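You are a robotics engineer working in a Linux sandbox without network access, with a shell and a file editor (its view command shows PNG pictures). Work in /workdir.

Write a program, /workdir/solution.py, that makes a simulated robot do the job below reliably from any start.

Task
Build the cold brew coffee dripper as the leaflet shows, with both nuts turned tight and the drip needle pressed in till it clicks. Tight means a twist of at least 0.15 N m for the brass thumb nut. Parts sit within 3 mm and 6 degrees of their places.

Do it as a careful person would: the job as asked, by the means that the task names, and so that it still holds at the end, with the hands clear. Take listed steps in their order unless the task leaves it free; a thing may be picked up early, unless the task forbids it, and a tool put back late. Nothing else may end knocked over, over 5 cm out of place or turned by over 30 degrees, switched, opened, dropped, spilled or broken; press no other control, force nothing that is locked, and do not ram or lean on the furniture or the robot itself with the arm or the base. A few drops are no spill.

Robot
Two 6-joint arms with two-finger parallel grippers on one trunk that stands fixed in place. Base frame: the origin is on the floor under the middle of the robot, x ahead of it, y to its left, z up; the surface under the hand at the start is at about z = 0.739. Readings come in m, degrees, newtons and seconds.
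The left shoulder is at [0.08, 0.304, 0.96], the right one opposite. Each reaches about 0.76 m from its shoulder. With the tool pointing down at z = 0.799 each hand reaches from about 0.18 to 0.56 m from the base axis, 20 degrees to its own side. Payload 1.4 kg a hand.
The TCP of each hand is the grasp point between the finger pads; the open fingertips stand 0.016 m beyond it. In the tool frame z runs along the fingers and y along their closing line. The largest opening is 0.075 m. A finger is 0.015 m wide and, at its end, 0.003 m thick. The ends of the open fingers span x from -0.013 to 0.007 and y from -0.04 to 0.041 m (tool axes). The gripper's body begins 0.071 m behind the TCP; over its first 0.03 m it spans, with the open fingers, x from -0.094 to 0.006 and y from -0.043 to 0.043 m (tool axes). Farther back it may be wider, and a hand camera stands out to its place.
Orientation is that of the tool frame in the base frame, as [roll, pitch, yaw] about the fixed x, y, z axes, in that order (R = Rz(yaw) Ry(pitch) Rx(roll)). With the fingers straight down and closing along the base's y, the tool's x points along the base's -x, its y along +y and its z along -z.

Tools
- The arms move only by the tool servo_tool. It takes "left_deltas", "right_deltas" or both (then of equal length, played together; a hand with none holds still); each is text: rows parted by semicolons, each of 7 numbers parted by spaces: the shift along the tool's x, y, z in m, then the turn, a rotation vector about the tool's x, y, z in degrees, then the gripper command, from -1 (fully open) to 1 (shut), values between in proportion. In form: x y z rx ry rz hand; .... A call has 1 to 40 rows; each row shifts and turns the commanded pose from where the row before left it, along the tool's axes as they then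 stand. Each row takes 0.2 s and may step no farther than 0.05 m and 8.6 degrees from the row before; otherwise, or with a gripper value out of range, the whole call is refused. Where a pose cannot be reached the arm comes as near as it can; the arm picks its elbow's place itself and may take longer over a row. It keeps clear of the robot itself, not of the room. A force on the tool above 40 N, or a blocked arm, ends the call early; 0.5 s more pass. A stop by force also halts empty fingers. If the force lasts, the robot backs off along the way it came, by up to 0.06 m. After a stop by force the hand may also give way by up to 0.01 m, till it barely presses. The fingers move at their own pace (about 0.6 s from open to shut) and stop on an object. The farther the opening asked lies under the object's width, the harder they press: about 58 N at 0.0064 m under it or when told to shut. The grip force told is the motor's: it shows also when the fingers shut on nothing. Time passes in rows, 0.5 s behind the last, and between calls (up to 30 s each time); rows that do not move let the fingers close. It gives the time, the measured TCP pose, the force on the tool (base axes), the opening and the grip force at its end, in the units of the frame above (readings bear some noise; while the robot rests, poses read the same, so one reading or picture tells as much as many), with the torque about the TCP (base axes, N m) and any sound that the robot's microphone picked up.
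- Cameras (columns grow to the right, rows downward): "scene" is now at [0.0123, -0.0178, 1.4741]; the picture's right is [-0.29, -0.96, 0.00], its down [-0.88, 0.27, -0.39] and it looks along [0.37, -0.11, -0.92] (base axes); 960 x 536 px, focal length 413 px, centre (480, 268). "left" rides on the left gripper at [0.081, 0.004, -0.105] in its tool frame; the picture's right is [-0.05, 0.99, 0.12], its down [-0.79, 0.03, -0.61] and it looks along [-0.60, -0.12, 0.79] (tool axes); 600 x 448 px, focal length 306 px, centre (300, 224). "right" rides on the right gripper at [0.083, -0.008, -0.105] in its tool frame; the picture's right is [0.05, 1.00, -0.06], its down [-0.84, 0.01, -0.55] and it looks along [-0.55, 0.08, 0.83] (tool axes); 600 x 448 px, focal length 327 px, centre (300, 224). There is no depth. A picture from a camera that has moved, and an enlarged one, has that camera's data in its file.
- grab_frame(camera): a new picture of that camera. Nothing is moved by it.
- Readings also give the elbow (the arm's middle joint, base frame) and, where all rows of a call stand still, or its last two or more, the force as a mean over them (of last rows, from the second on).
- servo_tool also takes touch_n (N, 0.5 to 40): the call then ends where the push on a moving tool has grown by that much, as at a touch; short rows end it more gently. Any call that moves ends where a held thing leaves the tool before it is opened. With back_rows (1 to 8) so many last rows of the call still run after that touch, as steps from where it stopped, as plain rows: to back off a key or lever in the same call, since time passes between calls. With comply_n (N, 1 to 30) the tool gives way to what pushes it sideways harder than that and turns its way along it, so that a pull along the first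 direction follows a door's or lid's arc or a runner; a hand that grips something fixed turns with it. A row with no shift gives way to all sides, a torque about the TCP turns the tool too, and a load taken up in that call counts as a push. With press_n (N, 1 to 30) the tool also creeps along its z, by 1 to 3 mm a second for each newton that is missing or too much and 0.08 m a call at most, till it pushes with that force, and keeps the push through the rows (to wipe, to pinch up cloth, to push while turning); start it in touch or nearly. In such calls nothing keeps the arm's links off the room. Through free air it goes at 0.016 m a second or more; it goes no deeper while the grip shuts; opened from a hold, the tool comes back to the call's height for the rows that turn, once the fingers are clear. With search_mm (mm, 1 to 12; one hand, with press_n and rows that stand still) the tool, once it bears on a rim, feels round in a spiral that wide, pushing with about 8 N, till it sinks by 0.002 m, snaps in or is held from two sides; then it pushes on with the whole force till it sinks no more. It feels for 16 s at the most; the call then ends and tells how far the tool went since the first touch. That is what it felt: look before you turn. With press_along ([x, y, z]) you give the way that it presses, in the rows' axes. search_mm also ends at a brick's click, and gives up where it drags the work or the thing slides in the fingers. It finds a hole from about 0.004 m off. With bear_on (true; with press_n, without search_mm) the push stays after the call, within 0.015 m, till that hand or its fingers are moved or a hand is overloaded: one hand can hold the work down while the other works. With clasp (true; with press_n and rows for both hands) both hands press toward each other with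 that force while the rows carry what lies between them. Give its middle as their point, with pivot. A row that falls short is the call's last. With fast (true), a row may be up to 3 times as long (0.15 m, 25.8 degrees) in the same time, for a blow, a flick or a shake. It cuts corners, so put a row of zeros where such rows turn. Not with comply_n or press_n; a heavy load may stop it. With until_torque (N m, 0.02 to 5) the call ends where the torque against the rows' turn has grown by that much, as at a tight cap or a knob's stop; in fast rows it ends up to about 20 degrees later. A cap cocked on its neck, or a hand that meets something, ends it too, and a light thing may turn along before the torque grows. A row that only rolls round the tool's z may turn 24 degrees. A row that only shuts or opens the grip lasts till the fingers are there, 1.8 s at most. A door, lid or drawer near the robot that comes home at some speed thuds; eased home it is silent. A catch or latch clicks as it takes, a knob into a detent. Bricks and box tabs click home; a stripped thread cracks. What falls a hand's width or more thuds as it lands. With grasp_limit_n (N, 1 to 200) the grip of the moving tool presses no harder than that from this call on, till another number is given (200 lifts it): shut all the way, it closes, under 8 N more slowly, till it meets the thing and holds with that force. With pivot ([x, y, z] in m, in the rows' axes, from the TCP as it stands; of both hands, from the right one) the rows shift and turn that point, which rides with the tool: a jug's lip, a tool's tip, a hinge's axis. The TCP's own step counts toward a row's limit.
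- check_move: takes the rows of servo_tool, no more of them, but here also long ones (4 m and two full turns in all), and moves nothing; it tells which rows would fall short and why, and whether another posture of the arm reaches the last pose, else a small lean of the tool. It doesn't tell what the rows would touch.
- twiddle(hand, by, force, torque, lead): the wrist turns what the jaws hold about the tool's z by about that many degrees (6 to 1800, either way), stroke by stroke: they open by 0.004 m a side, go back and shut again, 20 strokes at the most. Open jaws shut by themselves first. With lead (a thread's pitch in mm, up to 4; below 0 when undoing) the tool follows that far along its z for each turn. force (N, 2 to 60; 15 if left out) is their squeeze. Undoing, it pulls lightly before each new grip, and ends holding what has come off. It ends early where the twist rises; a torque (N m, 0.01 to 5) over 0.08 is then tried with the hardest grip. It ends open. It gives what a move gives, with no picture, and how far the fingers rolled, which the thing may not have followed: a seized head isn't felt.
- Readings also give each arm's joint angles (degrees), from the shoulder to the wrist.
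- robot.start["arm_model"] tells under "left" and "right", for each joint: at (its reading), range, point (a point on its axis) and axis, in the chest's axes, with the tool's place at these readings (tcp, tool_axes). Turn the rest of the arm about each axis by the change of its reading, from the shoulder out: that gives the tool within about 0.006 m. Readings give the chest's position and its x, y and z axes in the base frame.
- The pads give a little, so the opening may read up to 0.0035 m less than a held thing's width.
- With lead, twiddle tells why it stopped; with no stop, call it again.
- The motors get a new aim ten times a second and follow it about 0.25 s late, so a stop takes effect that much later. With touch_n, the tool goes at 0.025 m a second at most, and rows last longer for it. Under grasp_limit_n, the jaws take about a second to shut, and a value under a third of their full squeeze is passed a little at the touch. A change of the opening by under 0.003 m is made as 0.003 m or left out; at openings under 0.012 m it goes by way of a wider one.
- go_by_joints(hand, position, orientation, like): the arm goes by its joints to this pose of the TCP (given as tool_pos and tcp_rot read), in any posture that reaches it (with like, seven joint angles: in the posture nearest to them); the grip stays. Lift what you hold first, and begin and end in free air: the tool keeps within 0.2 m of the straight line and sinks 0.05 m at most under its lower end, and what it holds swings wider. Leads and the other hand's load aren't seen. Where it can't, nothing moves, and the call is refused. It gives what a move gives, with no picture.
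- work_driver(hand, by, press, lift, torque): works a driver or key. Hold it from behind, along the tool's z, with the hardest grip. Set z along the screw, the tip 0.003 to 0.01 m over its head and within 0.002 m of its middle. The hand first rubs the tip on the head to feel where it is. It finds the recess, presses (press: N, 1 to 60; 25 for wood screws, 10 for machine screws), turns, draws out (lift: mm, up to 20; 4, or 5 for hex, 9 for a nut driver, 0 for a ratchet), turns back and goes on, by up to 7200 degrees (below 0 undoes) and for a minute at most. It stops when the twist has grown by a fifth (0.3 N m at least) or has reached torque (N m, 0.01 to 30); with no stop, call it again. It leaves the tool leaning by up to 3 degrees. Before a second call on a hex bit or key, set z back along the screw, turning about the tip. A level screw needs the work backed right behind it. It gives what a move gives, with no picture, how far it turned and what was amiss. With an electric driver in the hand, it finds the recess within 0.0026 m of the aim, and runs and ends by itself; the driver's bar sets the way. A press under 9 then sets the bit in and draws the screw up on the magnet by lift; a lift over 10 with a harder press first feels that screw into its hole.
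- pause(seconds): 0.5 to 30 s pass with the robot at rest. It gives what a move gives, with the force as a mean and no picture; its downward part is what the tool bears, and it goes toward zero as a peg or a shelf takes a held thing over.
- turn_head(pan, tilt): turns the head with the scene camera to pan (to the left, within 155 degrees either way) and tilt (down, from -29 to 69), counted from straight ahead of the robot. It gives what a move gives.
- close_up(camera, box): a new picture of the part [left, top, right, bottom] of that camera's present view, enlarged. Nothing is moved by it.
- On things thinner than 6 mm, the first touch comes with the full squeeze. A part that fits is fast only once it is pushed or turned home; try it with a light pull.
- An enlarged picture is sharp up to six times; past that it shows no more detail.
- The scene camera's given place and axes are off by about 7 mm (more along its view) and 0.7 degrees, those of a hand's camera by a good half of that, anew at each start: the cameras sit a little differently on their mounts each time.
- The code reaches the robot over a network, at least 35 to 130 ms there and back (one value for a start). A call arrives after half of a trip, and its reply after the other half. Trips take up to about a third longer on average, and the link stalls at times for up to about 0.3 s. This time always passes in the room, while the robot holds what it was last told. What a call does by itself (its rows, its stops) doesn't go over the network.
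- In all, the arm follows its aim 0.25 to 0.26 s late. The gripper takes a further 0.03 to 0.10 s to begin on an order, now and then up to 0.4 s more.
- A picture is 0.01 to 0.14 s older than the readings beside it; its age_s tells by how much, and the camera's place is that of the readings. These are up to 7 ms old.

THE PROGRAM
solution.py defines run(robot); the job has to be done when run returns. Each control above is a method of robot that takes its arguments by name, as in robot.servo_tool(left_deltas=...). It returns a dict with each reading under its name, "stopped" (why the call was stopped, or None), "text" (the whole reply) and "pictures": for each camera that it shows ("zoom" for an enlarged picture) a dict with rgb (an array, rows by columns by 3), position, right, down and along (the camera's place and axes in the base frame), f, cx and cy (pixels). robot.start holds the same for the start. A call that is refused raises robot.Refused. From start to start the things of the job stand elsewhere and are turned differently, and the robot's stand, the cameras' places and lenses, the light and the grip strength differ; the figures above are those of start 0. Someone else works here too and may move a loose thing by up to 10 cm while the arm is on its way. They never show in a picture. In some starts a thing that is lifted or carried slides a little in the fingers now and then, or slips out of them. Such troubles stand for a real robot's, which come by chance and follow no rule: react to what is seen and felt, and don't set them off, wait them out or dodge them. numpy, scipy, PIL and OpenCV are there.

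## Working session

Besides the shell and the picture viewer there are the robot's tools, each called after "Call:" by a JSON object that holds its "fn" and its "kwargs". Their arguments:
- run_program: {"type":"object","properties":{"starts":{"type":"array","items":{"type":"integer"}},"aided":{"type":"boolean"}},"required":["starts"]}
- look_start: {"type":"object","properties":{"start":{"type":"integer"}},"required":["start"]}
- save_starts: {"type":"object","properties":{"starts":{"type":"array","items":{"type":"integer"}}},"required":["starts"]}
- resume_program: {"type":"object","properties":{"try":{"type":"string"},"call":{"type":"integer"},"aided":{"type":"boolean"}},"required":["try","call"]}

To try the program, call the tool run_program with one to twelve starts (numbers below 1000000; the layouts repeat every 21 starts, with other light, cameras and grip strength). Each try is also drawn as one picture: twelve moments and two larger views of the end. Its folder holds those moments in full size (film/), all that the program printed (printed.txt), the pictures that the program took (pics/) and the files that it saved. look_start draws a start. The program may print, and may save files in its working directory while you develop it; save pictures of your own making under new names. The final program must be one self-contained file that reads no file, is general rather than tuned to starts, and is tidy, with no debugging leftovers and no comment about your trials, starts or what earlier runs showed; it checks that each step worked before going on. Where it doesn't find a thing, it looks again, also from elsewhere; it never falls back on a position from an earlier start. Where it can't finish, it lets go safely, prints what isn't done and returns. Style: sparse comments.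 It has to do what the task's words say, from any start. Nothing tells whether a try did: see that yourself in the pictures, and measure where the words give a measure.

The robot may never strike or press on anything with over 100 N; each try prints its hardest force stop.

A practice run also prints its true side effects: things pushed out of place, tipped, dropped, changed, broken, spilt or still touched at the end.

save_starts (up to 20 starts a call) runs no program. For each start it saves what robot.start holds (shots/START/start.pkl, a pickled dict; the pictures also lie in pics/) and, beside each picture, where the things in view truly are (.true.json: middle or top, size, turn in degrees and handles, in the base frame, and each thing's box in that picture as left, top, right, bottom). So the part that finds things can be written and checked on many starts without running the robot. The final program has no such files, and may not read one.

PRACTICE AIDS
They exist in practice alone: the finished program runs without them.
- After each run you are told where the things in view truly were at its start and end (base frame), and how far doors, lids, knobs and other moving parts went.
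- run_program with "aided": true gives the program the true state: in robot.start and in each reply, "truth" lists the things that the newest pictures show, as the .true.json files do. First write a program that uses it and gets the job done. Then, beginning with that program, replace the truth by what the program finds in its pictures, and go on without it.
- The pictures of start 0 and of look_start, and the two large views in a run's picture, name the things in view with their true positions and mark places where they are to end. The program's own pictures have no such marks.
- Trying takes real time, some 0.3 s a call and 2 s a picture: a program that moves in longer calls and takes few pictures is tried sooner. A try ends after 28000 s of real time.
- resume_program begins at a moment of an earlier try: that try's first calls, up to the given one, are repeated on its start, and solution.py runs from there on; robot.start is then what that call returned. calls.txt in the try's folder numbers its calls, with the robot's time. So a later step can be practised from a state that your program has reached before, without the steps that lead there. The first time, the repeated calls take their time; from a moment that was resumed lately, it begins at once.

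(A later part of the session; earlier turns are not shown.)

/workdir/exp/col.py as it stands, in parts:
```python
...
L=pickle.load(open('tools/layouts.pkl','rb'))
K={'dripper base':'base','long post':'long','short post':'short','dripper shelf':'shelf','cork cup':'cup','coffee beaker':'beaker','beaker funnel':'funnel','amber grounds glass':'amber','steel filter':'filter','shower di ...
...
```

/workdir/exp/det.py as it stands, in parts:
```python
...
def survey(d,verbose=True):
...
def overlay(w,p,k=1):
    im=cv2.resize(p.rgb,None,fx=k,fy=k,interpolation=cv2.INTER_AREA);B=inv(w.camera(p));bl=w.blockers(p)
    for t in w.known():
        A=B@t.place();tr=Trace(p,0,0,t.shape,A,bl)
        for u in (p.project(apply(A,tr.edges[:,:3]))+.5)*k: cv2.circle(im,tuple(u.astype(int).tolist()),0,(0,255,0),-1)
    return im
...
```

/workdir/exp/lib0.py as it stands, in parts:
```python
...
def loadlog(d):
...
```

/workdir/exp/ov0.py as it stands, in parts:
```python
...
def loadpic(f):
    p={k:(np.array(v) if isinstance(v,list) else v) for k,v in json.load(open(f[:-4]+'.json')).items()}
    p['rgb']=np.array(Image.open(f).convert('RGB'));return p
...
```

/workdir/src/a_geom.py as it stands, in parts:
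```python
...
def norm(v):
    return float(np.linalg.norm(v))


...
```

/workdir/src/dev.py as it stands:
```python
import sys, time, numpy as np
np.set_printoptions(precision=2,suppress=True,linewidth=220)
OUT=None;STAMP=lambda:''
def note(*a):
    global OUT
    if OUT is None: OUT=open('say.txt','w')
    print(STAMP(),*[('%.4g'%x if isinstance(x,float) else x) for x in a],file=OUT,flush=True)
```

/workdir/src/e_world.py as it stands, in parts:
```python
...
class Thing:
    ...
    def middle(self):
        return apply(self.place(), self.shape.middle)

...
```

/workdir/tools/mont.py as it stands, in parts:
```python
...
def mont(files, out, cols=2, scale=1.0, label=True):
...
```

```bash
cd /workdir && cat src/f_find.py exp/det.py exp/col.py exp/lib0.py exp/collect.py tools/ed.py tools/mont.py
```

```text
from e_world import *


# ---------------------------------------------------------------- finding things

WORK_AREA = np.array([(0.16, -0.85), (0.86, 0.85)])
SYMMETRY = {'base': np.pi, 'shelf': np.pi, 'rack': np.pi, 'rest': np.pi, 'long': np.pi / 2, 'short': np.pi / 2,
            'leaflet': 2 * np.pi}
# Brightness, redness and blueness against the table, as differences of logarithms, and how far they stray.
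WALNUT = ((-0.8, 0.18, -0.12), (0.35, 0.08, 0.16))
BRASS = ((-0.5, 0.14, -0.55), (0.35, 0.09, 0.22))
PINE = ((-0.2, 0.05, -0.02), (0.35, 0.08, 0.14))
HUES = {
    'base': ((-0.8, -0.15, 0.27), (0.3, 0.08, 0.13)), 'dish': ((-1.3, -0.11, 0.2), (0.5, 0.11, 0.18)),
    'cup': ((-0.7, 0.12, -0.15), (0.6, 0.09, 0.16)), 'beaker': ((0.0, -0.11, 0.07), (0.2, 0.05, 0.09)),
    'funnel': ((-0.15, -0.11, 0.2), (0.5, 0.07, 0.11)), 'filter': ((-0.2, -0.1, 0.2), (0.3, 0.07, 0.11)),
    'amber': ((-0.44, 0.27, -0.38), (0.28, 0.11, 0.24)), 'flask': ((-0.23, -0.25, 0.3), (0.25, 0.1, 0.15)),
    'shelf': ((-0.66, 0.16, -0.02), (0.25, 0.07, 0.12)), 'lid': ((-0.6, 0.17, -0.04), (0.3, 0.08, 0.13)),
    'leaflet': ((0.1, -0.11, 0.16), (0.4, 0.07, 0.11)),
    'long': WALNUT, 'short': WALNUT, 'nut': BRASS, 'needle': BRASS, 'rack': PINE, 'rest': PINE,
}
TABLE_STRAY = (0.3, 0.035, 0.06)
# Where parts are stored, and how high their foot is over the table there.
STORED = {'long': ('rack', 5 * MM), 'short': ('rack', 18 * MM), 'needle': ('rack', 4 * MM), 'shelf': ('rest', 15.3 * MM)}
SLOT = 46 * MM


def grid_over(area, step):
    x, y = np.meshgrid(*[np.arange(a, b + step / 2, step) for a, b in np.transpose(area)])
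    return np.c_[x.ravel(), y.ravel(), np.zeros(x.size)]


def around(p, reach):
    return np.array([p[:2] - reach, p[:2] + reach])


def evenly(rows, count):
    return rows[np.linspace(0, len(rows) - 1, min(count, len(rows))).astype(int)]


def turns(stance, period, step):
    return [frame(R=rz(a)) @ stance for a in np.linspace(0, period, int(np.ceil(period / step)), endpoint=False)]


class Finder:
    """Searches one picture for things on the table."""

    def __init__(self, world, picture):
        self.world, self.picture, self.maps = world, picture, {}
        P = apply(inv(world.camera(picture)), grid_over([(0.2, -0.55), (0.7, 0.5)], 0.015) + UP * world.table)
        P = P[picture.shows(P)]
        P = P[unhidden(P, world.blockers(picture))]
        hues = self.lookup(picture.hues, P) if len(P) > 10 else picture.hues.reshape(-1, 3)
        self.ground = np.median(hues, 0)
        self.bare = self.density((0, 0, 0), TABLE_STRAY)

    def find_table(self):
        step = 0.01
        area = np.array([(0.2, -1.0), (1.0, 1.0)])
        spots = grid_over(area, step) + UP * self.world.table
        P = apply(inv(self.world.camera(self.picture)), spots)
        bare = (self.lookup(self.bare, P) > 0.1) & self.picture.shows(P)
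        bare = cv2.morphologyEx(bare.reshape(round(2 / step) + 1, -1).astype(np.uint8), cv2.MORPH_OPEN, np.ones((3, 3)))
        labels, stats = cv2.connectedComponentsWithStats(bare)[1:3]
        top = spots[labels.ravel() == 1 + np.argmax(stats[1:, cv2.CC_STAT_AREA]), :2]
        self.world.table_edges = ConvexHull(np.vstack([top, top - (0.06, 0)])).equations

    def lookup(self, image, P):
        cell = (self.picture.project(P) / 2 + 0.5).astype(np.int32)
        return image[np.clip(cell[..., 1], 0, image.shape[0] - 1), np.clip(cell[..., 0], 0, image.shape[1] - 1)]

    def density(self, hue, stray):
        off = cv2.transform(self.picture.hues, np.c_[np.eye(3), -self.ground - hue] / np.array(stray)[:, None])
        return np.exp(cv2.transform(off * off, np.full((1, 3), -0.5)))

    def likeness(self, kind):
        if kind not in self.maps:
            own = self.density(*HUES[kind])
            self.maps[kind] = own / (own + 3 * self.bare + 0.03)
        return self.maps[kind]

    def tint(self, thing, x=None):
        """How much of a thing's visible part has its colour."""
        inside = thing.shape.middle + 0.9 * (evenly(thing.shape.skin, 150) - thing.shape.middle)
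        P = apply(inv(self.world.camera(self.picture, x)) @ thing.place(x), inside)
        P = P[self.picture.shows(P)]
        P = P[unhidden(P, self.world.blockers(self.picture, [thing]))]
        return float(self.lookup(self.likeness(thing.kind), P).mean()) if len(P) else 0.0

    def candidates(self, thing, stances, area, step):
        """Poses at which colours and edges roughly agree with the thing, the best first."""
        world, picture, shape = self.world, self.picture, thing.shape
        C = world.camera(picture)
        back, size = inv(C), scaled(world.size_of(thing.kind))
        blockers, likeness = world.blockers(picture, [thing]), self.likeness(thing.kind).copy()
        for other in world.known([thing]):
            corners = apply(back, other.corners)
            if other.kind not in ('rack', 'rest', 'beaker', 'filter') and corners[:, 2].min() > 0.03:
                cv2.fillConvexPoly(likeness, cv2.convexHull((picture.project(corners) / 2).astype(np.int32)), 0.15)
        spots = grid_over(area, step) + UP * world.table
        spots = spots[world.inside_table(spots) > -0.01]
        if not len(spots):
            return
        probes = evenly(shape.middle + 0.85 * (shape.skin - shape.middle), 15)
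        least = 0.0 if HUES[thing.kind] is PINE else 0.25
        seen = apply(back, spots).astype(np.float32)
        rows = []
        for s, stance in enumerate(stances):
            offsets = (apply(stance @ size, probes) @ back[:3, :3].T).astype(np.float32)
            k = np.flatnonzero(picture.shows(seen + back[:3, :3] @ stance[:3, 3]))
            k = k[self.lookup(likeness, seen[k, None] + offsets[2::5]).mean(1) >= 0.8 * least]
            tint = self.lookup(likeness, seen[k, None] + offsets).mean(1)
            rows.append(np.c_[k, np.full(len(k), s), tint][tint >= least])
        rows = np.vstack(rows)
        rows = rows[np.argsort(-rows[:, 2])[:12000]]
        k, s = rows[:, :2].astype(int).T
        cells = np.unique(np.c_[s, np.round(spots[k, :2] / 0.12)], axis=0, return_inverse=True)[1].ravel()
        scores = 0.25 * rows[:, 2]
        for cell in np.unique(cells):
            members = np.flatnonzero(cells == cell)
            stance, at = stances[s[members[0]]] @ size, seen[k[members]]
            eye = apply(np.linalg.inv(shifted(stance, spots[k[members]].mean(0))), C[:3, 3])
            edges = evenly(shape.edges(eye), 170)
            edges = edges[~shape.hides(edges[:, :3], eye)]
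            offsets = apply(stance, edges[:, :3]) @ back[:3, :3].T
            P = at.mean(0) + offsets
            along = picture.project(P + 1e-4 * edges[:, 3:] @ (back @ stance)[:3, :3].T) - picture.project(P)
            level = int(np.clip(np.round(np.log2(0.6 * step * picture.f / at[0, 2])), 0, 4))
            P = at[:, None] + offsets.astype(np.float32)
            strength = picture.strength(picture.project(P), along[:, ::-1] * (1, -1), level)
            scores[members] += np.sum(strength * picture.shows(P), 1) / max(len(edges), 1)
        middles = spots[k] + np.array([apply(T @ size, shape.middle) for T in stances])[s]
        for other in world.known([thing]):
            if other.kind not in ('rack', 'rest') and HUES[thing.kind] is not PINE:
                inside = apply(np.linalg.inv(other.place()), middles)
                near = np.linalg.norm(inside - other.shape.middle, axis=1) < other.shape.reach
                near[near] = other.shape.pieces[0].distance(inside[near]) < 6 * MM
                scores[near | (np.linalg.norm((middles - other.middle)[:, :2], axis=1) < 0.02)] = -1
        scores[~unhidden(apply(back, middles), blockers[len(world.known([thing])):])] -= 0.2
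        while len(scores) and scores.max() > 0:
            best = np.argmax(scores)
            yield shifted(stances[s[best]], spots[k[best]])
            scores[np.linalg.norm(middles - middles[best], axis=1) < max(2.5 * step, min(0.6 * shape.radius, 0.018))] = -1

    def upright(self, kind, stored=False):
        stance = frame(UP * STORED[kind][1] * self.world.size_of(STORED[kind][0])) if stored else frame()
        if kind == 'leaflet':
            return [frame(R=rz(a)) for a in np.arange(-30, 31, 3) * DEG]
        return turns(stance, SYMMETRY[kind], 7 * MM / (SHAPES[kind].radius + 0.015)) if kind in SYMMETRY else [stance]

    def rate(self, thing, T, sigma):
        """Lays the thing there and fits it; gives a mark and the fit."""
        thing.lay(T, sigma)
        fit = self.world.fit([self.picture], [thing])
        support, count = fit.support()
        tint = 0.6 if HUES[thing.kind] is PINE else self.tint(thing, self.world.outcome(fit))
        fit.marks = support, count, tint
        return support * count / (count + 6) + 0.5 * min(tint, 0.7), fit

    def find(self, thing, stances, area=WORK_AREA, tries=3, least=0.68, step=4 * MM):
        """Lays the thing where the picture shows it best, or has it lost."""
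        sigma = spread(0.6 * step / MM, 0.1, 2 * (thing.kind == 'needle'), 4 * (len(stances) > 1))
        thing.local = None
        poses = [T for _, T in zip(range(tries), self.candidates(thing, stances, area, step))]
        rated = [(*self.rate(thing, T, sigma), T) for T in poses]
        mark, fit, T = max(rated, key=lambda r: r[0], default=(0, None, None))
        note('find', thing.kind, *['%.2f (%.2f %d %.2f) %s' % (m, *f.marks, (P[:2, 3] * 1000).round()) for m, f, P in rated])  # DEV
        if mark < least:
            thing.local = None
            return False
        thing.lay(T, sigma)
        if thing.kind in FITTINGS:
            seen = fit.model(fit.x)[0, 0]
            T = self.world.camera(self.picture) @ seen
            thing.lay(frame((*T[:2, 3], self.world.table), rz(yaw_of(T))), spread(2, 0, 0, 1))
        else:
            self.world.accept(fit)
        return True

    def find_leaflet(self):
        return self.find(self.world.one('leaflet'), self.upright('leaflet'), step=10 * MM, least=0.8)

    def find_base(self):
        """The base also tells the size of all parts."""
        world, base = self.world, self.world.one('base')
        return self.find(base, self.upright('base'), step=8 * MM) and world.accept(world.fit([self.picture], [base])) is None

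    def find_rack(self):
        world, rack = self.world, self.world.one('rack')
        posts = [t for t in world.all('long', 'short') if t.local is not None and t.position[2] > world.table + 2 * MM]
        if len(posts) < 2:
            return False
        spots = np.array([t.position for t in posts]) * (1, 1, 0)
        way = np.linalg.svd(spots - spots.mean(0))[2][0]
        stances = [frame(R=rz(np.arctan2(way[1], way[0]) + a * DEG)) for a in (-1, 1)]
        return self.find(rack, stances, around(spots.mean(0), 0.05), least=0.6)

    def find_rest(self):
        shelves = [t for t in self.world.all('shelf') if t.local is not None and t.position[2] > self.world.table + 5 * MM]
        if not shelves:
            return False
        stances = [frame(R=rz(yaw_of(shelves[0].pose()) + a * DEG)) for a in range(60, 121, 4)]
        area = around(np.mean([t.position for t in shelves], 0), 0.03 if len(shelves) == 2 else 0.08)
        return self.find(self.world.one('rest'), stances, area, least=0.55)

    def find_lost(self):
        """Looks for every lost thing, standing upright."""
        world = self.world
        for kind in ('base', 'leaflet', 'shelf', 'long', 'short', 'rack', 'rest', 'needle', 'lid', 'dish', 'cup', 'funnel',
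                     'amber', 'flask', 'filter', 'nut', 'beaker'):
            for thing in world.all(kind):
                if thing.local is not None:
                    continue
                if kind in ('base', *FITTINGS):
                    getattr(self, 'find_' + kind)()
                elif kind == 'needle':
                    if world.one('rack').local is not None:
                        self.find(thing, self.upright(kind, True), around(world.one('rack').position, 0.12), step=2 * MM)
                else:
                    any(self.find(thing, self.upright(kind, stored)) for stored in dict.fromkeys([kind in STORED, False]))
import sys; sys.path[:0]=['/workdir/exp','/workdir/tools']
from cal0 import *
from col import K,L
from f_find import *
import dev
def survey(d,verbose=True):
    dev.OUT=sys.stdout if verbose else open('/dev/null','w')
    log=loadlog(d);start=log[0][3]
    for h in SIDE: start['pictures'][h]=loadpic(f'{d}/pics/000_{h}.png')
    w=World(start)
    for h in SIDE: w.fit_fingers(Picture(start['pictures'][h],h))
    tiles=[]
    for n,name,kw,r in log:
        if 'left_tool_pos' in r and not tiles:
            for a in w.arms.values(): a.take_readings(r)
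        if name=='grab_frame' and not tiles: whole=loadpic(r['file'])
        if name=='close_up': tiles.append(loadpic(r['file']))
    p=Picture(stitch(whole,tiles[:6]),'scene');t0=time.time()
    F=Finder(w,p);F.find_table();F.find_lost()
    print(d,'s %.3f table %.4f t %.1f'%(w.scale,w.table,time.time()-t0))
    return w,p
def overlay(w,p,k=1):
    im=cv2.resize(p.rgb,None,fx=k,fy=k,interpolation=cv2.INTER_AREA);B=inv(w.camera(p));bl=w.blockers(p)
    for t in w.known():
        A=B@t.place();tr=Trace(p,0,0,t.shape,A,bl)
        for u in (p.project(apply(A,tr.edges[:,:3]))+.5)*k: cv2.circle(im,tuple(u.astype(int).tolist()),0,(0,255,0),-1)
    return im
if __name__=='__main__':
    mont([overlay(*survey(d),.62) for d in sys.argv[1:]],'pics/a.png',1)
import sys; sys.path[:0]=['/workdir/exp','/workdir/tools']
from cal0 import *
L=pickle.load(open('tools/layouts.pkl','rb'))
K={'dripper base':'base','long post':'long','short post':'short','dripper shelf':'shelf','cork cup':'cup','coffee beaker':'beaker','beaker funnel':'funnel','amber grounds glass':'amber','steel filter':'filter','shower dish':'dish','blue water flask':'flask','flask lid':'lid','brass thumb nut':'nut','drip needle':'needle'}
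def feat(c):
    l=np.log(c+8.);return np.stack([l.mean(-1),l[...,0]-l[...,1],l[...,2]-l[...,1]],-1)
if __name__=='__main__':
  R={}
  for st in range(40):
    S=pickle.load(open(f'shots/{st}/start.pkl','rb'));p=Picture(S['pictures']['scene']);C=inv(p.told)
    arms=Balls(np.vstack([np.vstack([moved_balls(W,hand_balls(75)),link_balls(P,A)]) for W,P,A in (chain(h,readq(S,h)) for h in SIDE)])+[0,0,0,.02])
    T=L[st%21];b=[t for t in T if 'base' in t['name']][0];s=b['size'][0]/.2
    Ws=[frame([*t['centre'][:2],t['foot_top_z'][0]],rz(t['yaw']*DEG))@scaled(s) for t in T];sh=[SHAPES[K[t['name']]] for t in T]
    sig=np.r_[.004,.004,.01,[.4*DEG]*3]
    f=Fit([(p,sh,[i for i,t in enumerate(T) if K[t['name']] in('base','shelf','lid','long','dish')])],lambda x:[[inv(p.told@twist(x*sig))@W for W in Ws]],6).search(np.random.default_rng(0)).refine()
    G=np.array([(x,y,.74) for x in np.arange(.2,.7,.02) for y in np.arange(-.4,.4,.02)]);G=G[p.shows(apply(C,G))&~arms.hides(G,p.told[:3,3])]
    tab=np.median(feat(sample(p.rgb,p.project(apply(C,G))[None])[0]),0);R.setdefault('table',[]).append(np.r_[tab,0,0,0,0,0,0])
    for t,A,W,shp in zip(T,f.model(f.x)[0],Ws,sh):
        P=shp.middle+(shp.skin-shp.middle)*.85
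        if arms.hides(apply(W,P),p.told[:3,3]).any() or not p.shows(apply(A,P)).all(): continue
        F=feat(sample(p.rgb,p.project(apply(A,P))[None])[0]);c=np.median(F,0);R.setdefault(K[t['name']],[]).append(np.r_[c,c-tab,1.48*np.median(abs(F-c),0)])
  for k,v in R.items():
    v=np.array(v);print('%7s %d abs'%(k,len(v)),v[:,:3].mean(0),v[:,:3].std(0),'rel',v[:,3:6].mean(0),v[:,3:6].std(0),'in',v[:,6:].mean(0))
import sys; sys.path.insert(0,'/workdir/src')
from b_kin import *
import pickle, json, time
class Rec:
    """Logs every call and reply (without pixels)."""
    def __init__(s, robot):
        s._r=robot; s.start=robot.start; s.Refused=robot.Refused; s.n=0; s.f=open('log.pkl','wb'); s.last=robot.start
        s._put('start',{},robot.start)
    def _put(s,name,kw,r):
        d={k:v for k,v in r.items() if k!='pictures'}
        d['pictures']={c:{k:v for k,v in p.items() if k!='rgb'} for c,p in r['pictures'].items()}
        pickle.dump((s.n,name,kw,d),s.f); s.f.flush()
    def note(s,*a):
        pickle.dump((s.n,'note',a,{}),s.f); s.f.flush()
    def __getattr__(s,name):
        def call(**kw):
            r=getattr(s._r,name)(**kw); s.n+=1; s._put(name,kw,r)
            if 'left_tool_pos' in r: s.last=r
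            return r
        return call
def readpose(r,h):
    a=np.radians(r[h+'_tcp_rot']); return frame(r[h+'_tool_pos'], rz(a[2])@ry(a[1])@rx(a[0]))
def readq(r,h):
    a=np.array(r[h+'_joint angles']);s=SIDE[h]
    return np.radians([-s*a[0],a[1],a[3],a[4],s*(a[5]-90),s*a[6]])
OUT=None
def say(*a):
    global OUT
    if OUT is None: OUT=open('say.txt','w')
    print(*a,file=OUT,flush=True)
np.set_printoptions(precision=2,suppress=True,linewidth=200)
class A0:
    def __init__(s,robot,h):
        s.r=robot;s.h=h;s.cmd=s.pose;s.grip=-1 if robot.last[h+'_finger_gap']>.074 else 1
    @property
    def pose(s): return readpose(s.r.last,s.h)
    def rows(s,poses,**kw):
        for k in range(0,len(poses),40):
            rows=[]
            for T in poses[k:k+40]:
                D=inv(s.cmd)@T;s.cmd=T
                rows.append(' '.join('%.6f'%v for v in (*D[:3,3],*(rotvec(D[:3,:3])/DEG),s.grip)))
            r=s.r.servo_tool(**{s.h+'_deltas':';'.join(rows)},**kw)
            if r['stopped']:
                say('STOP',r['stopped'],s.err()); s.cmd=s.pose; break
        return r
    def err(s):
        P=s.pose
        return np.r_[(P[:3,3]-s.cmd[:3,3])*1000, rotvec(P[:3,:3]@s.cmd[:3,:3].T)/DEG]
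    def line(s,T,step=.03,still=2,**kw):
        d,a=gap_between(s.cmd,T);n=max(1,int(np.ceil(max(d/step,a/(7*DEG)))))
        return s.rows([blend(s.cmd,T,(i+1)/n) for i in range(n)]+[T]*still,**kw)
    def joint(s,T,step=.03,still=2,**kw):
        q0=inverse(s.h,s.cmd);q1=inverse(s.h,T,0.0)
        if q1 is None:
            say('clip',inverse(s.h,T)/DEG);q1=np.clip(inverse(s.h,T),JOINT_LOW+.02,JOINT_HIGH-.02);T=forward(s.h,q1)
        n=1
        while True:
            P=[forward(s.h,q0+(q1-q0)*i/n) for i in range(n+1)]
            g=np.array([gap_between(a,b) for a,b in zip(P,P[1:])]).max(0)
            f=max(g[0]/step,g[1]/(7.5*DEG))
            if f<=1: break
            n=int(np.ceil(n*f))
        return s.rows(P[1:]+[T]*still,**kw)
    def jaws(s,gap,**kw):
        s.grip=float(np.clip(1-2*gap/.075,-1,1))
        return s.rows([s.cmd],**kw)
    def park(s):
        a=SIDE[s.h]*65*DEG
        return s.joint(frame(shoulder(s.h)+.25*heading(a)+[0,0,.05],tool_axes(a,0)))
def proj(p, X):
    d = np.array(X) - p['position']
    z = d @ p['along']
    return p['cx'] + p['f']*(d@p['right'])/z, p['cy'] + p['f']*(d@p['down'])/z
def zoom(robot,cam,p,X,k=6):
    u,v=proj(p,X);w,h=p['cx']/k,p['cy']/k
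    u=np.clip(u,w,2*p['cx']-w);v=np.clip(v,h,2*p['cy']-h)
    return robot.close_up(camera=cam,box=[float(x) for x in (u-w,v-h,u+w,v+h)])
def loadlog(d):
    import glob,os
    L=[];f=open(d+'/log.pkl','rb')
    while True:
        try: L.append(pickle.load(f))
        except Exception: break
    fs=sorted(glob.glob(d+'/pics/*.png'),key=lambda f:int(os.path.basename(f).split('_')[0]))
    rs=[r for n,name,kw,r in L if name in('grab_frame','close_up')]
    for r,f in zip(rs[::-1],fs[::-1]): r['file']=f
    return L
import sys; sys.path.insert(0,'/workdir/exp')
from lib0 import *
def run(robot):
    robot=Rec(robot)
    arms={h:A0(robot,h) for h in SIDE}
    for a in arms.values(): a.park()
    robot.turn_head(pan=0,tilt=60)
    robot.pause(seconds=.5)
    p=robot.grab_frame(camera='scene')['pictures']['scene']
    v1=proj(p,[.17,0,.74])[1]
    for j in range(2):
        for i in range(3):
            u=480+(i-1)*300;v=v1-89-j*165
            v=max(v,90)
            robot.close_up(camera='scene',box=[u-160.,float(v-89.33),u+160.,float(v+89.33)])
    robot.turn_head(pan=0,tilt=40)
    robot.pause(seconds=.5)
    zoom(robot,'scene',robot.grab_frame(camera='scene')['pictures']['scene'],[.75,0,.9],2.5)
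def sub(f,*pairs):
    f='/workdir/'+f;s=open(f).read()
    for a,b in pairs:
        assert s.count(a)==1,(f,a,s.count(a))
        s=s.replace(a,b)
    open(f,'w').write(s)
def cut(f,a,b,new):
    """replace from marker a up to (not including) marker b; b=None -> end"""
    f='/workdir/'+f;s=open(f).read();assert s.count(a)==1,(f,a,s.count(a));i=s.index(a);j=len(s) if b is None else s.index(b,i+1)
    open(f,'w').write(s[:i]+new+s[j:])
import sys
from PIL import Image, ImageDraw
def mont(files, out, cols=2, scale=1.0, label=True):
    ims=[Image.open(f).convert('RGB') if isinstance(f,str) else Image.fromarray(f) for f in files]
    w=int(max(i.width for i in ims)*scale); h=int(max(i.height for i in ims)*scale)
    rows=(len(ims)+cols-1)//cols
    W=Image.new('RGB',(w*cols,h*rows))
    for k,i in enumerate(ims):
        if scale!=1: i=i.resize((int(i.width*scale),int(i.height*scale)),Image.LANCZOS)
        W.paste(i,((k%cols)*w,(k//cols)*h))
        if label and isinstance(files[k],str): ImageDraw.Draw(W).text(((k%cols)*w+3,(k//cols)*h+3),'/'.join(files[k].replace('/pics','').split('/')[-2:]),fill=(255,0,0))
    W.save(out)
if __name__=='__main__':
    mont(sys.argv[4:], sys.argv[1], int(sys.argv[2]), float(sys.argv[3]))
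```

```bash
cd /workdir && cat > exp/detall.py <<'EOF'
import sys; sys.path[:0]=['/workdir/exp','/workdir/tools']
from det import *
import glob,os
def one(d):
    st=int(d.split('start')[1]);w,p=survey(d,False)
    T=L[st%21];out=[]
    s=[t for t in T if 'base' in t['name']][0]['size'][0]/.2
    for t in T:
        if t['name'] not in K: continue
        k=K[t['name']];c=[x for x in w.all(k) if x.local is not None]
        e=min([norm(x.middle[:2]-np.array(t['centre'][:2])) for x in c],default=9)
        if e>.012: out.append('%s %.0f'%(k,e*1000))
    print('   st',st,'lay',st%21,'s true %.3f'%s,'lost',[t.kind for t in w.things if t.local is None],'off',out,flush=True)
    cv2.imwrite(f'pics/det_{st}.png',overlay(w,p,.62)[...,::-1])
    pickle.dump(w,open(f'tools/world_{st%21}.pkl','wb'))
if __name__=='__main__':
    from multiprocessing import Pool
    ds=sys.argv[1:] or sorted(glob.glob('runs/01[012]_start1*'))
    with Pool(2) as P: P.map(one,ds,1)
EOF
OMP_NUM_THREADS=1 OPENBLAS_NUM_THREADS=1 python exp/detall.py
```

```text
runs/010_start106 s 1.065 table 0.7500 t 6.8
   st 106 lay 1 s true 1.080 lost [] off ['shelf 13', 'amber 16', 'lid 13']
runs/010_start105 s 0.952 table 0.7303 t 7.5
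   st 105 lay 0 s true 0.935 lost [] off ['base 16', 'long 24', 'short 24', 'long 24', 'short 24', 'shelf 18', 'shelf 19', 'cup 19', 'beaker 20', 'funnel 22', 'amber 17', 'filter 15', 'dish 19', 'flask 20', 'lid 18', 'nut 20']
runs/011_start107 s 0.989 table 0.7543 t 7.2
   st 107 lay 2 s true 1.020 lost [] off ['long 14', 'short 14', 'long 13', 'short 16', 'shelf 15', 'shelf 17', 'cup 21', 'funnel 25', 'filter 14', 'dish 15', 'flask 18', 'nut 23']
runs/011_start108 s 0.914 table 0.7399 t 7.7
   st 108 lay 3 s true 0.935 lost [] off ['long 16', 'short 15', 'long 16', 'short 15', 'cup 15', 'beaker 13', 'amber 15', 'filter 12', 'dish 15']
runs/011_start109 s 0.959 table 0.7453 t 7.5
   st 109 lay 4 s true 0.955 lost [] off ['base 13', 'shelf 13', 'shelf 14', 'funnel 13', 'filter 12', 'dish 17', 'flask 15', 'lid 14', 'nut 15']
runs/011_start110 s 0.942 table 0.7425 t 7.4
   st 110 lay 5 s true 0.935 lost [] off ['long 15', 'short 15', 'long 16', 'short 14', 'beaker 14', 'funnel 14', 'amber 13', 'filter 15', 'dish 16', 'flask 16', 'lid 13']
runs/011_start111 s 1.088 table 0.7387 t 6.9
   st 111 lay 6 s true 1.055 lost [] off ['base 14', 'long 26', 'short 23', 'long 26', 'short 21', 'shelf 16', 'beaker 14', 'amber 29', 'filter 19', 'dish 16', 'flask 16']
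runs/011_start112 s 0.937 table 0.7540 t 6.3
   st 112 lay 7 s true 0.960 lost [] off ['base 21', 'long 20', 'short 21', 'long 21', 'short 21', 'shelf 25', 'shelf 25', 'cup 18', 'beaker 16', 'funnel 17', 'amber 17', 'filter 26', 'dish 27', 'flask 14', 'lid 22', 'nut 18']
runs/011_start113 s 1.018 table 0.7526 t 5.7
   st 113 lay 8 s true 1.070 lost [] off ['base 15', 'long 24', 'short 23', 'long 25', 'short 22', 'cup 21', 'beaker 18', 'funnel 1050', 'amber 24', 'filter 19', 'dish 413', 'lid 20', 'nut 16', 'needle 171', 'flask 24']
runs/011_start114 s 1.038 table 0.7445 t 6.1
   st 114 lay 9 s true 1.060 lost [] off ['long 13', 'long 13', 'cup 12', 'beaker 13', 'filter 394', 'lid 15']
runs/011_start115 s 0.933 table 0.7469 t 6.2
   st 115 lay 10 s true 0.930 lost [] off ['base 23', 'long 21', 'short 22', 'long 22', 'short 21', 'shelf 24', 'shelf 27', 'cup 20', 'beaker 17', 'funnel 26', 'amber 20', 'filter 32', 'dish 23', 'flask 26', 'lid 29', 'nut 30', 'nut 29']
runs/011_start116 s 0.993 table 0.7507 t 6.3
   st 116 lay 11 s true 1.025 lost [] off ['base 15', 'long 20', 'short 21', 'long 21', 'short 21', 'shelf 19', 'shelf 20', 'cup 16', 'beaker 15', 'funnel 18', 'amber 23', 'filter 31', 'dish 23', 'flask 20', 'lid 28', 'nut 23']
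runs/012_start117 s 1.030 table 0.7448 t 7.0
   st 117 lay 12 s true 1.015 lost [] off ['amber 12', 'lid 13']
runs/012_start118 s 0.947 table 0.7487 t 7.0
   st 118 lay 13 s true 0.955 lost [] off []
runs/012_start119 s 1.015 table 0.7354 t 7.2
   st 119 lay 14 s true 1.025 lost [] off []
runs/012_start120 s 0.998 table 0.7520 t 7.3
   st 120 lay 15 s true 0.995 lost ['needle', 'rack'] off ['base 20', 'long 17', 'short 19', 'long 55', 'short 42', 'shelf 19', 'shelf 19', 'cup 19', 'beaker 18', 'funnel 20', 'amber 21', 'filter 19', 'dish 19', 'flask 20', 'lid 18', 'nut 19']
runs/012_start121 s 1.014 table 0.7411 t 7.5
   st 121 lay 16 s true 1.020 lost [] off []
runs/012_start122 s 1.039 table 0.7533 t 8.6
   st 122 lay 17 s true 1.055 lost [] off ['base 17', 'long 15', 'short 16', 'long 14', 'short 16', 'shelf 18', 'shelf 18', 'cup 13', 'beaker 15', 'funnel 13', 'amber 15', 'filter 20', 'dish 14', 'flask 13', 'lid 17', 'nut 18']
runs/012_start123 s 0.945 table 0.7423 t 6.9
   st 123 lay 18 s true 0.935 lost [] off ['shelf 14', 'shelf 15', 'funnel 16', 'flask 13', 'lid 17', 'nut 13']
runs/012_start124 s 0.908 table 0.7482 t 7.0
   st 124 lay 19 s true 0.930 lost [] off ['long 16', 'short 15', 'long 17', 'short 15', 'beaker 15', 'funnel 13', 'filter 14', 'dish 18', 'flask 17']
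runs/012_start125 s 0.922 table 0.7520 t 5.6
   st 125 lay 20 s true 0.955 lost ['amber', 'needle', 'rack'] off ['base 13', 'long 124', 'short 441', 'long 166', 'short 393', 'shelf 13', 'cup 894', 'beaker 650', 'funnel 18', 'amber 9000', 'dish 17', 'lid 1114', 'nut 240']
```

```bash
cd /workdir && python tools/mont.py pics/a.png 1 1 pics/det_125.png pics/det_120.png && python tools/mont.py pics/b.png 1 1 pics/det_113.png pics/det_114.png
```

```text
(no output)
```

View /workdir/pics/a.png

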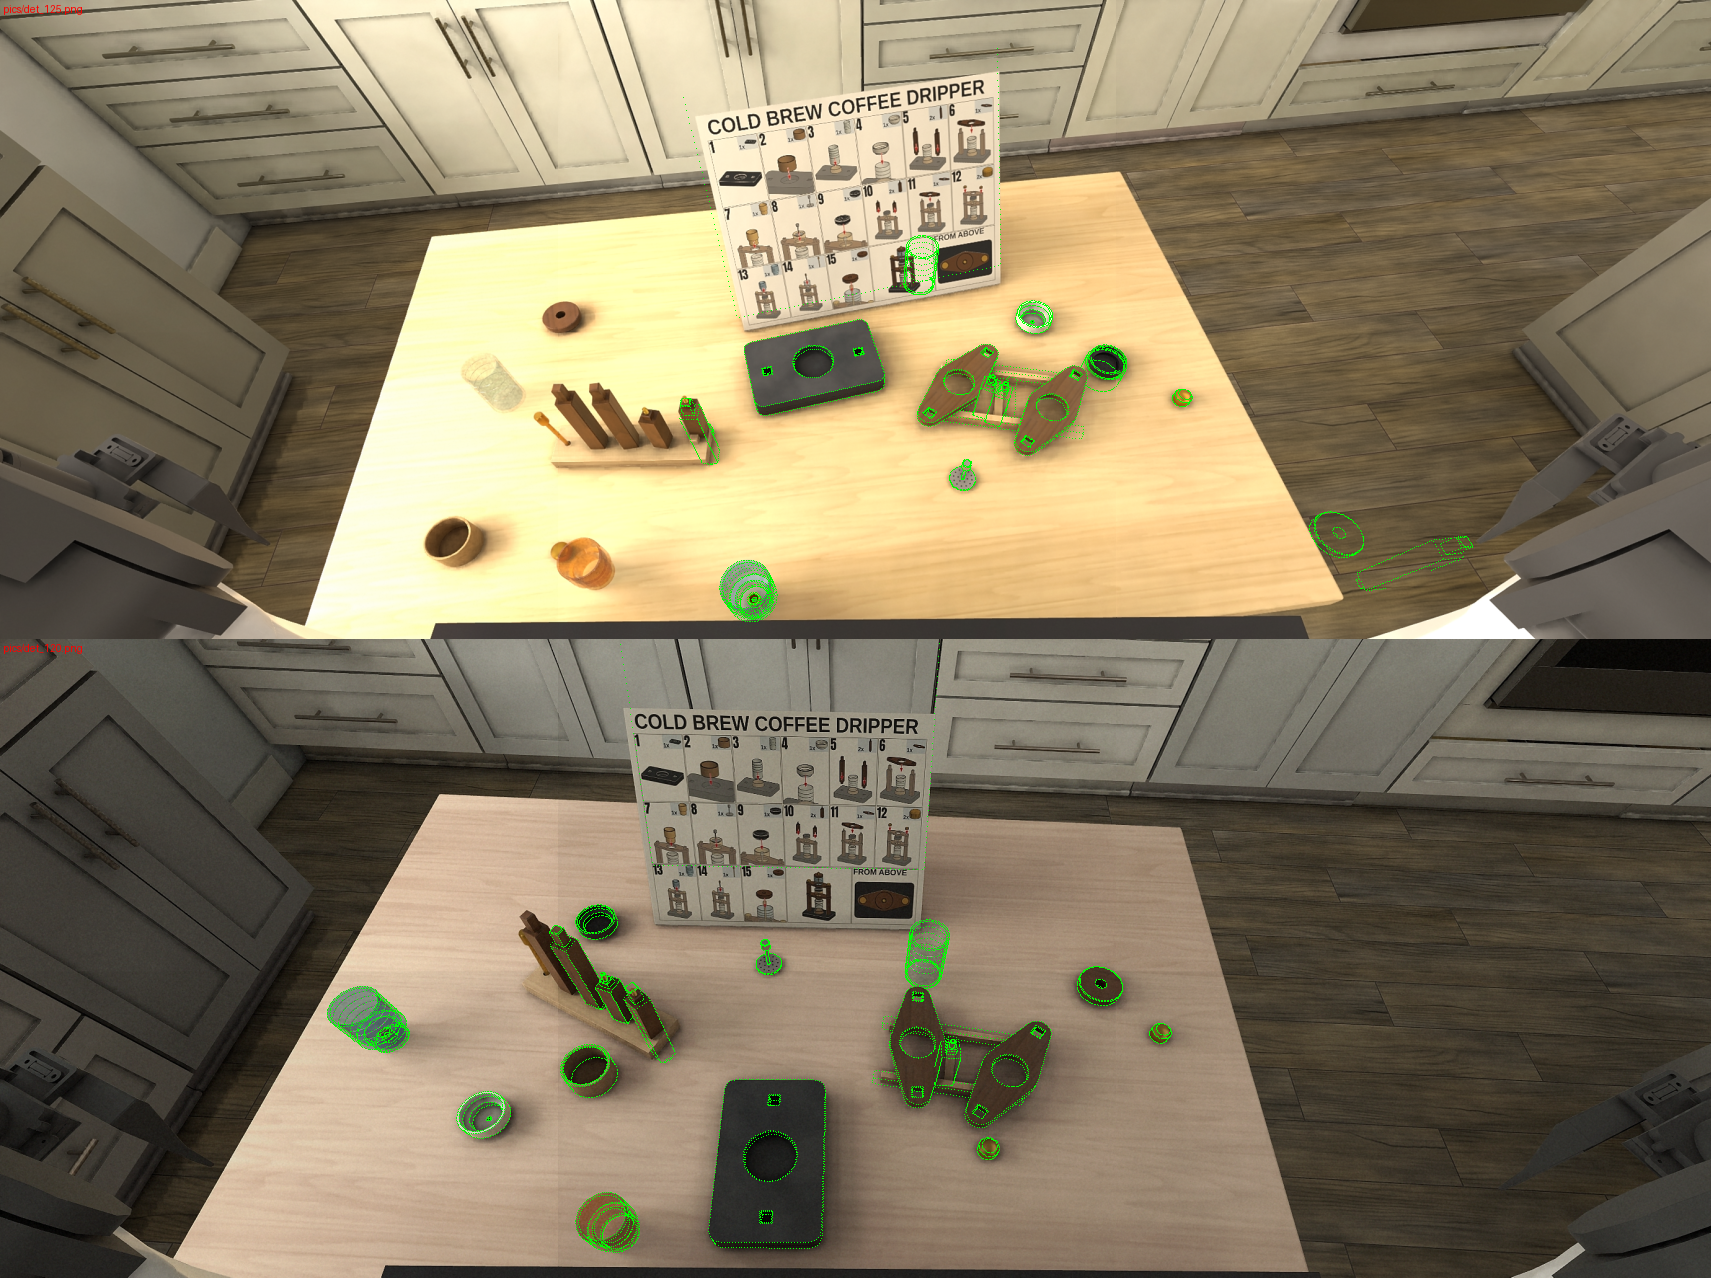

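View /workdir/pics/b.png

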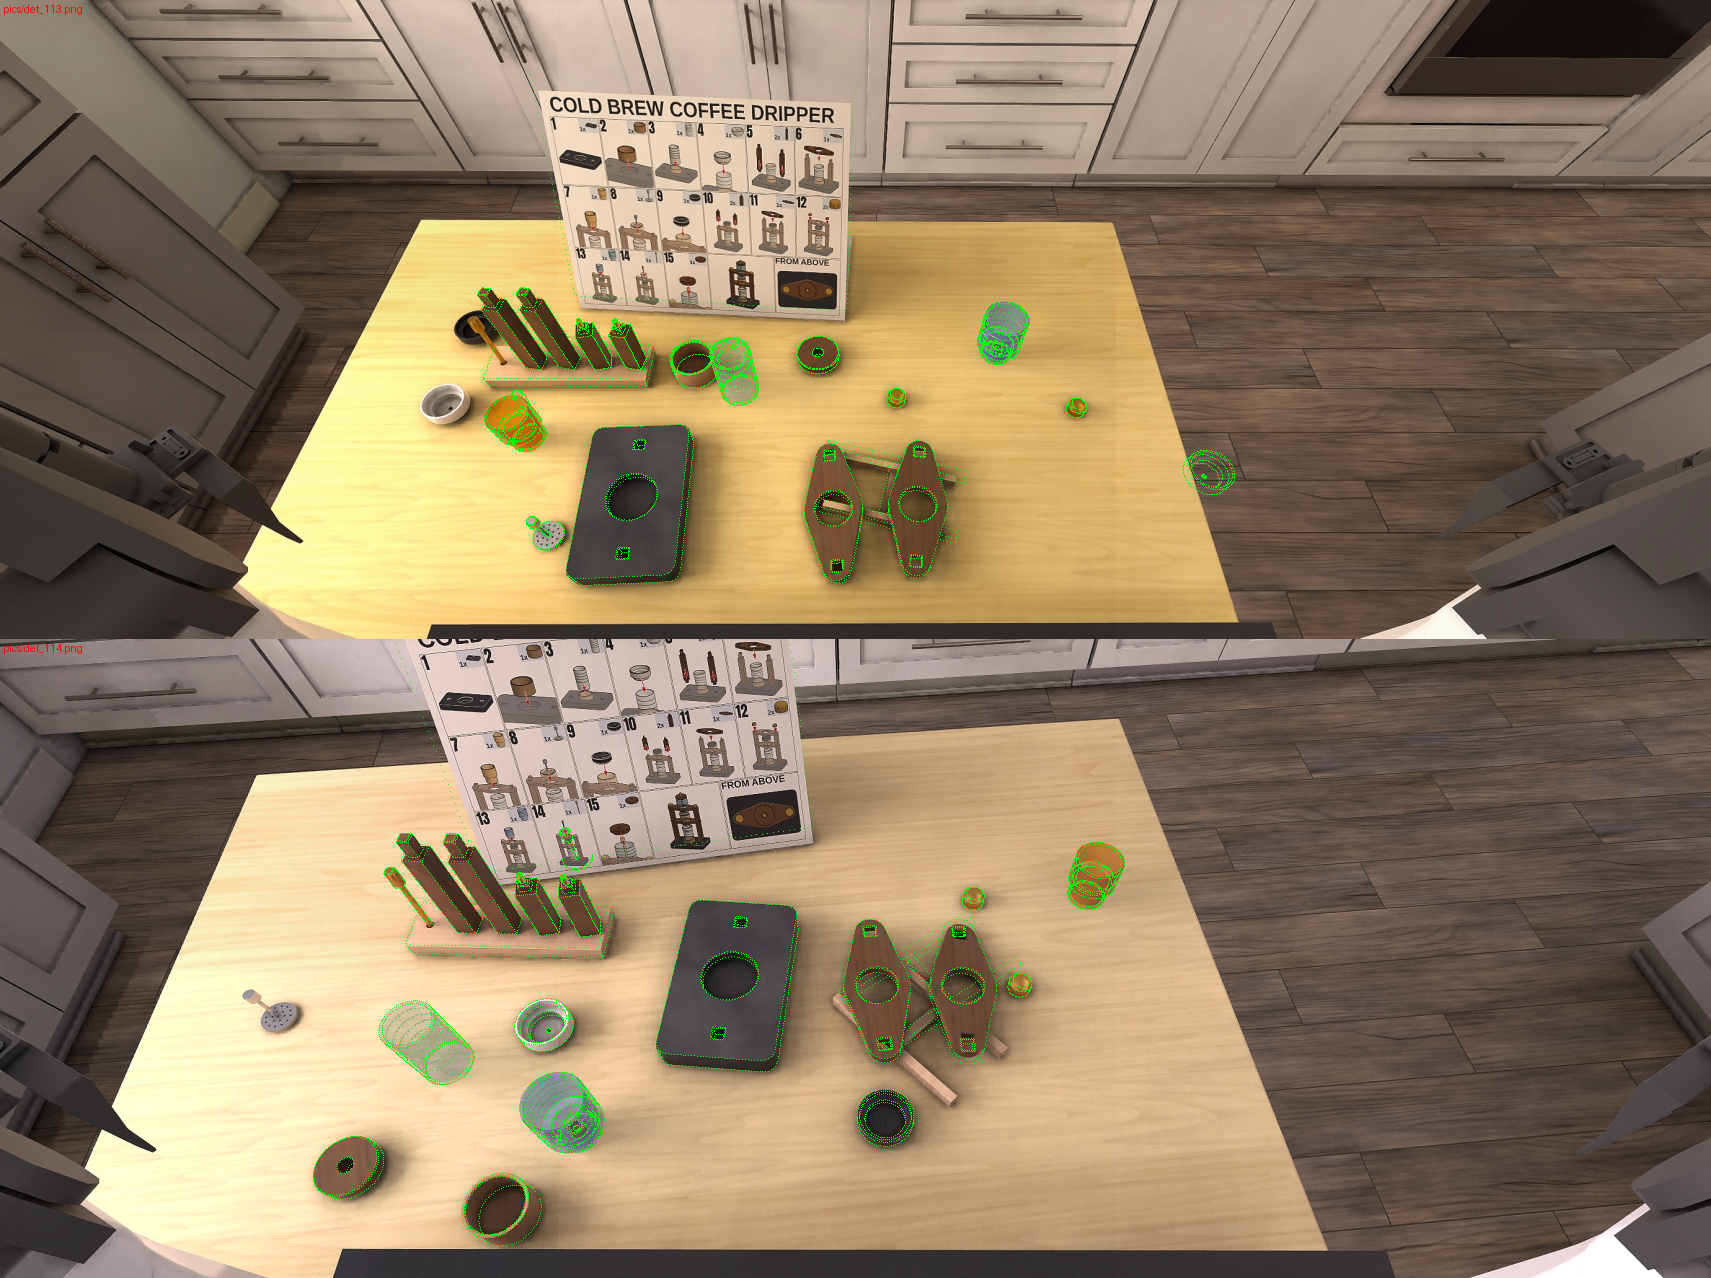

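```bash
cd /workdir && cat > /tmp/a.py <<'EOF'
import sys; sys.path[:0]=['/workdir/exp','/workdir/tools']
from det import *
import glob
log=loadlog('runs/012_start125')
for n,name,kw,r in log:
    if 'file' in r:
        p=loadpic(r['file']);print(name,np.percentile(p['rgb'].reshape(-1,3),[50,90,99.5],axis=0).round().tolist())
ims=[]
for d in sorted(glob.glob('runs/01[12]_start1*')):
    r=[r for n,name,kw,r in loadlog(d) if 'file' in r][-1];ims.append(loadpic(r['file'])['rgb'][:,200:760])
mont(ims,'pics/a.png',5,.7)
EOF
python /tmp/a.py
```

```text
grab_frame [[115.0, 100.0, 78.0], [255.0, 235.0, 188.0], [255.0, 255.0, 255.0]]
close_up [[103.0, 92.0, 71.0], [255.0, 255.0, 218.0], [255.0, 255.0, 237.0]]
close_up [[247.0, 203.0, 140.0], [255.0, 250.0, 175.0], [255.0, 255.0, 195.0]]
close_up [[108.0, 96.0, 76.0], [255.0, 217.0, 152.0], [255.0, 255.0, 255.0]]
close_up [[138.0, 129.0, 107.0], [254.0, 245.0, 195.0], [255.0, 255.0, 216.0]]
close_up [[228.0, 206.0, 160.0], [255.0, 241.0, 197.0], [255.0, 255.0, 217.0]]
close_up [[118.0, 101.0, 75.0], [192.0, 179.0, 143.0], [255.0, 224.0, 160.0]]
grab_frame [[177.0, 163.0, 132.0], [255.0, 249.0, 200.0], [255.0, 255.0, 240.0]]
close_up [[223.0, 201.0, 155.0], [255.0, 251.0, 196.0], [255.0, 255.0, 220.0]]
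```

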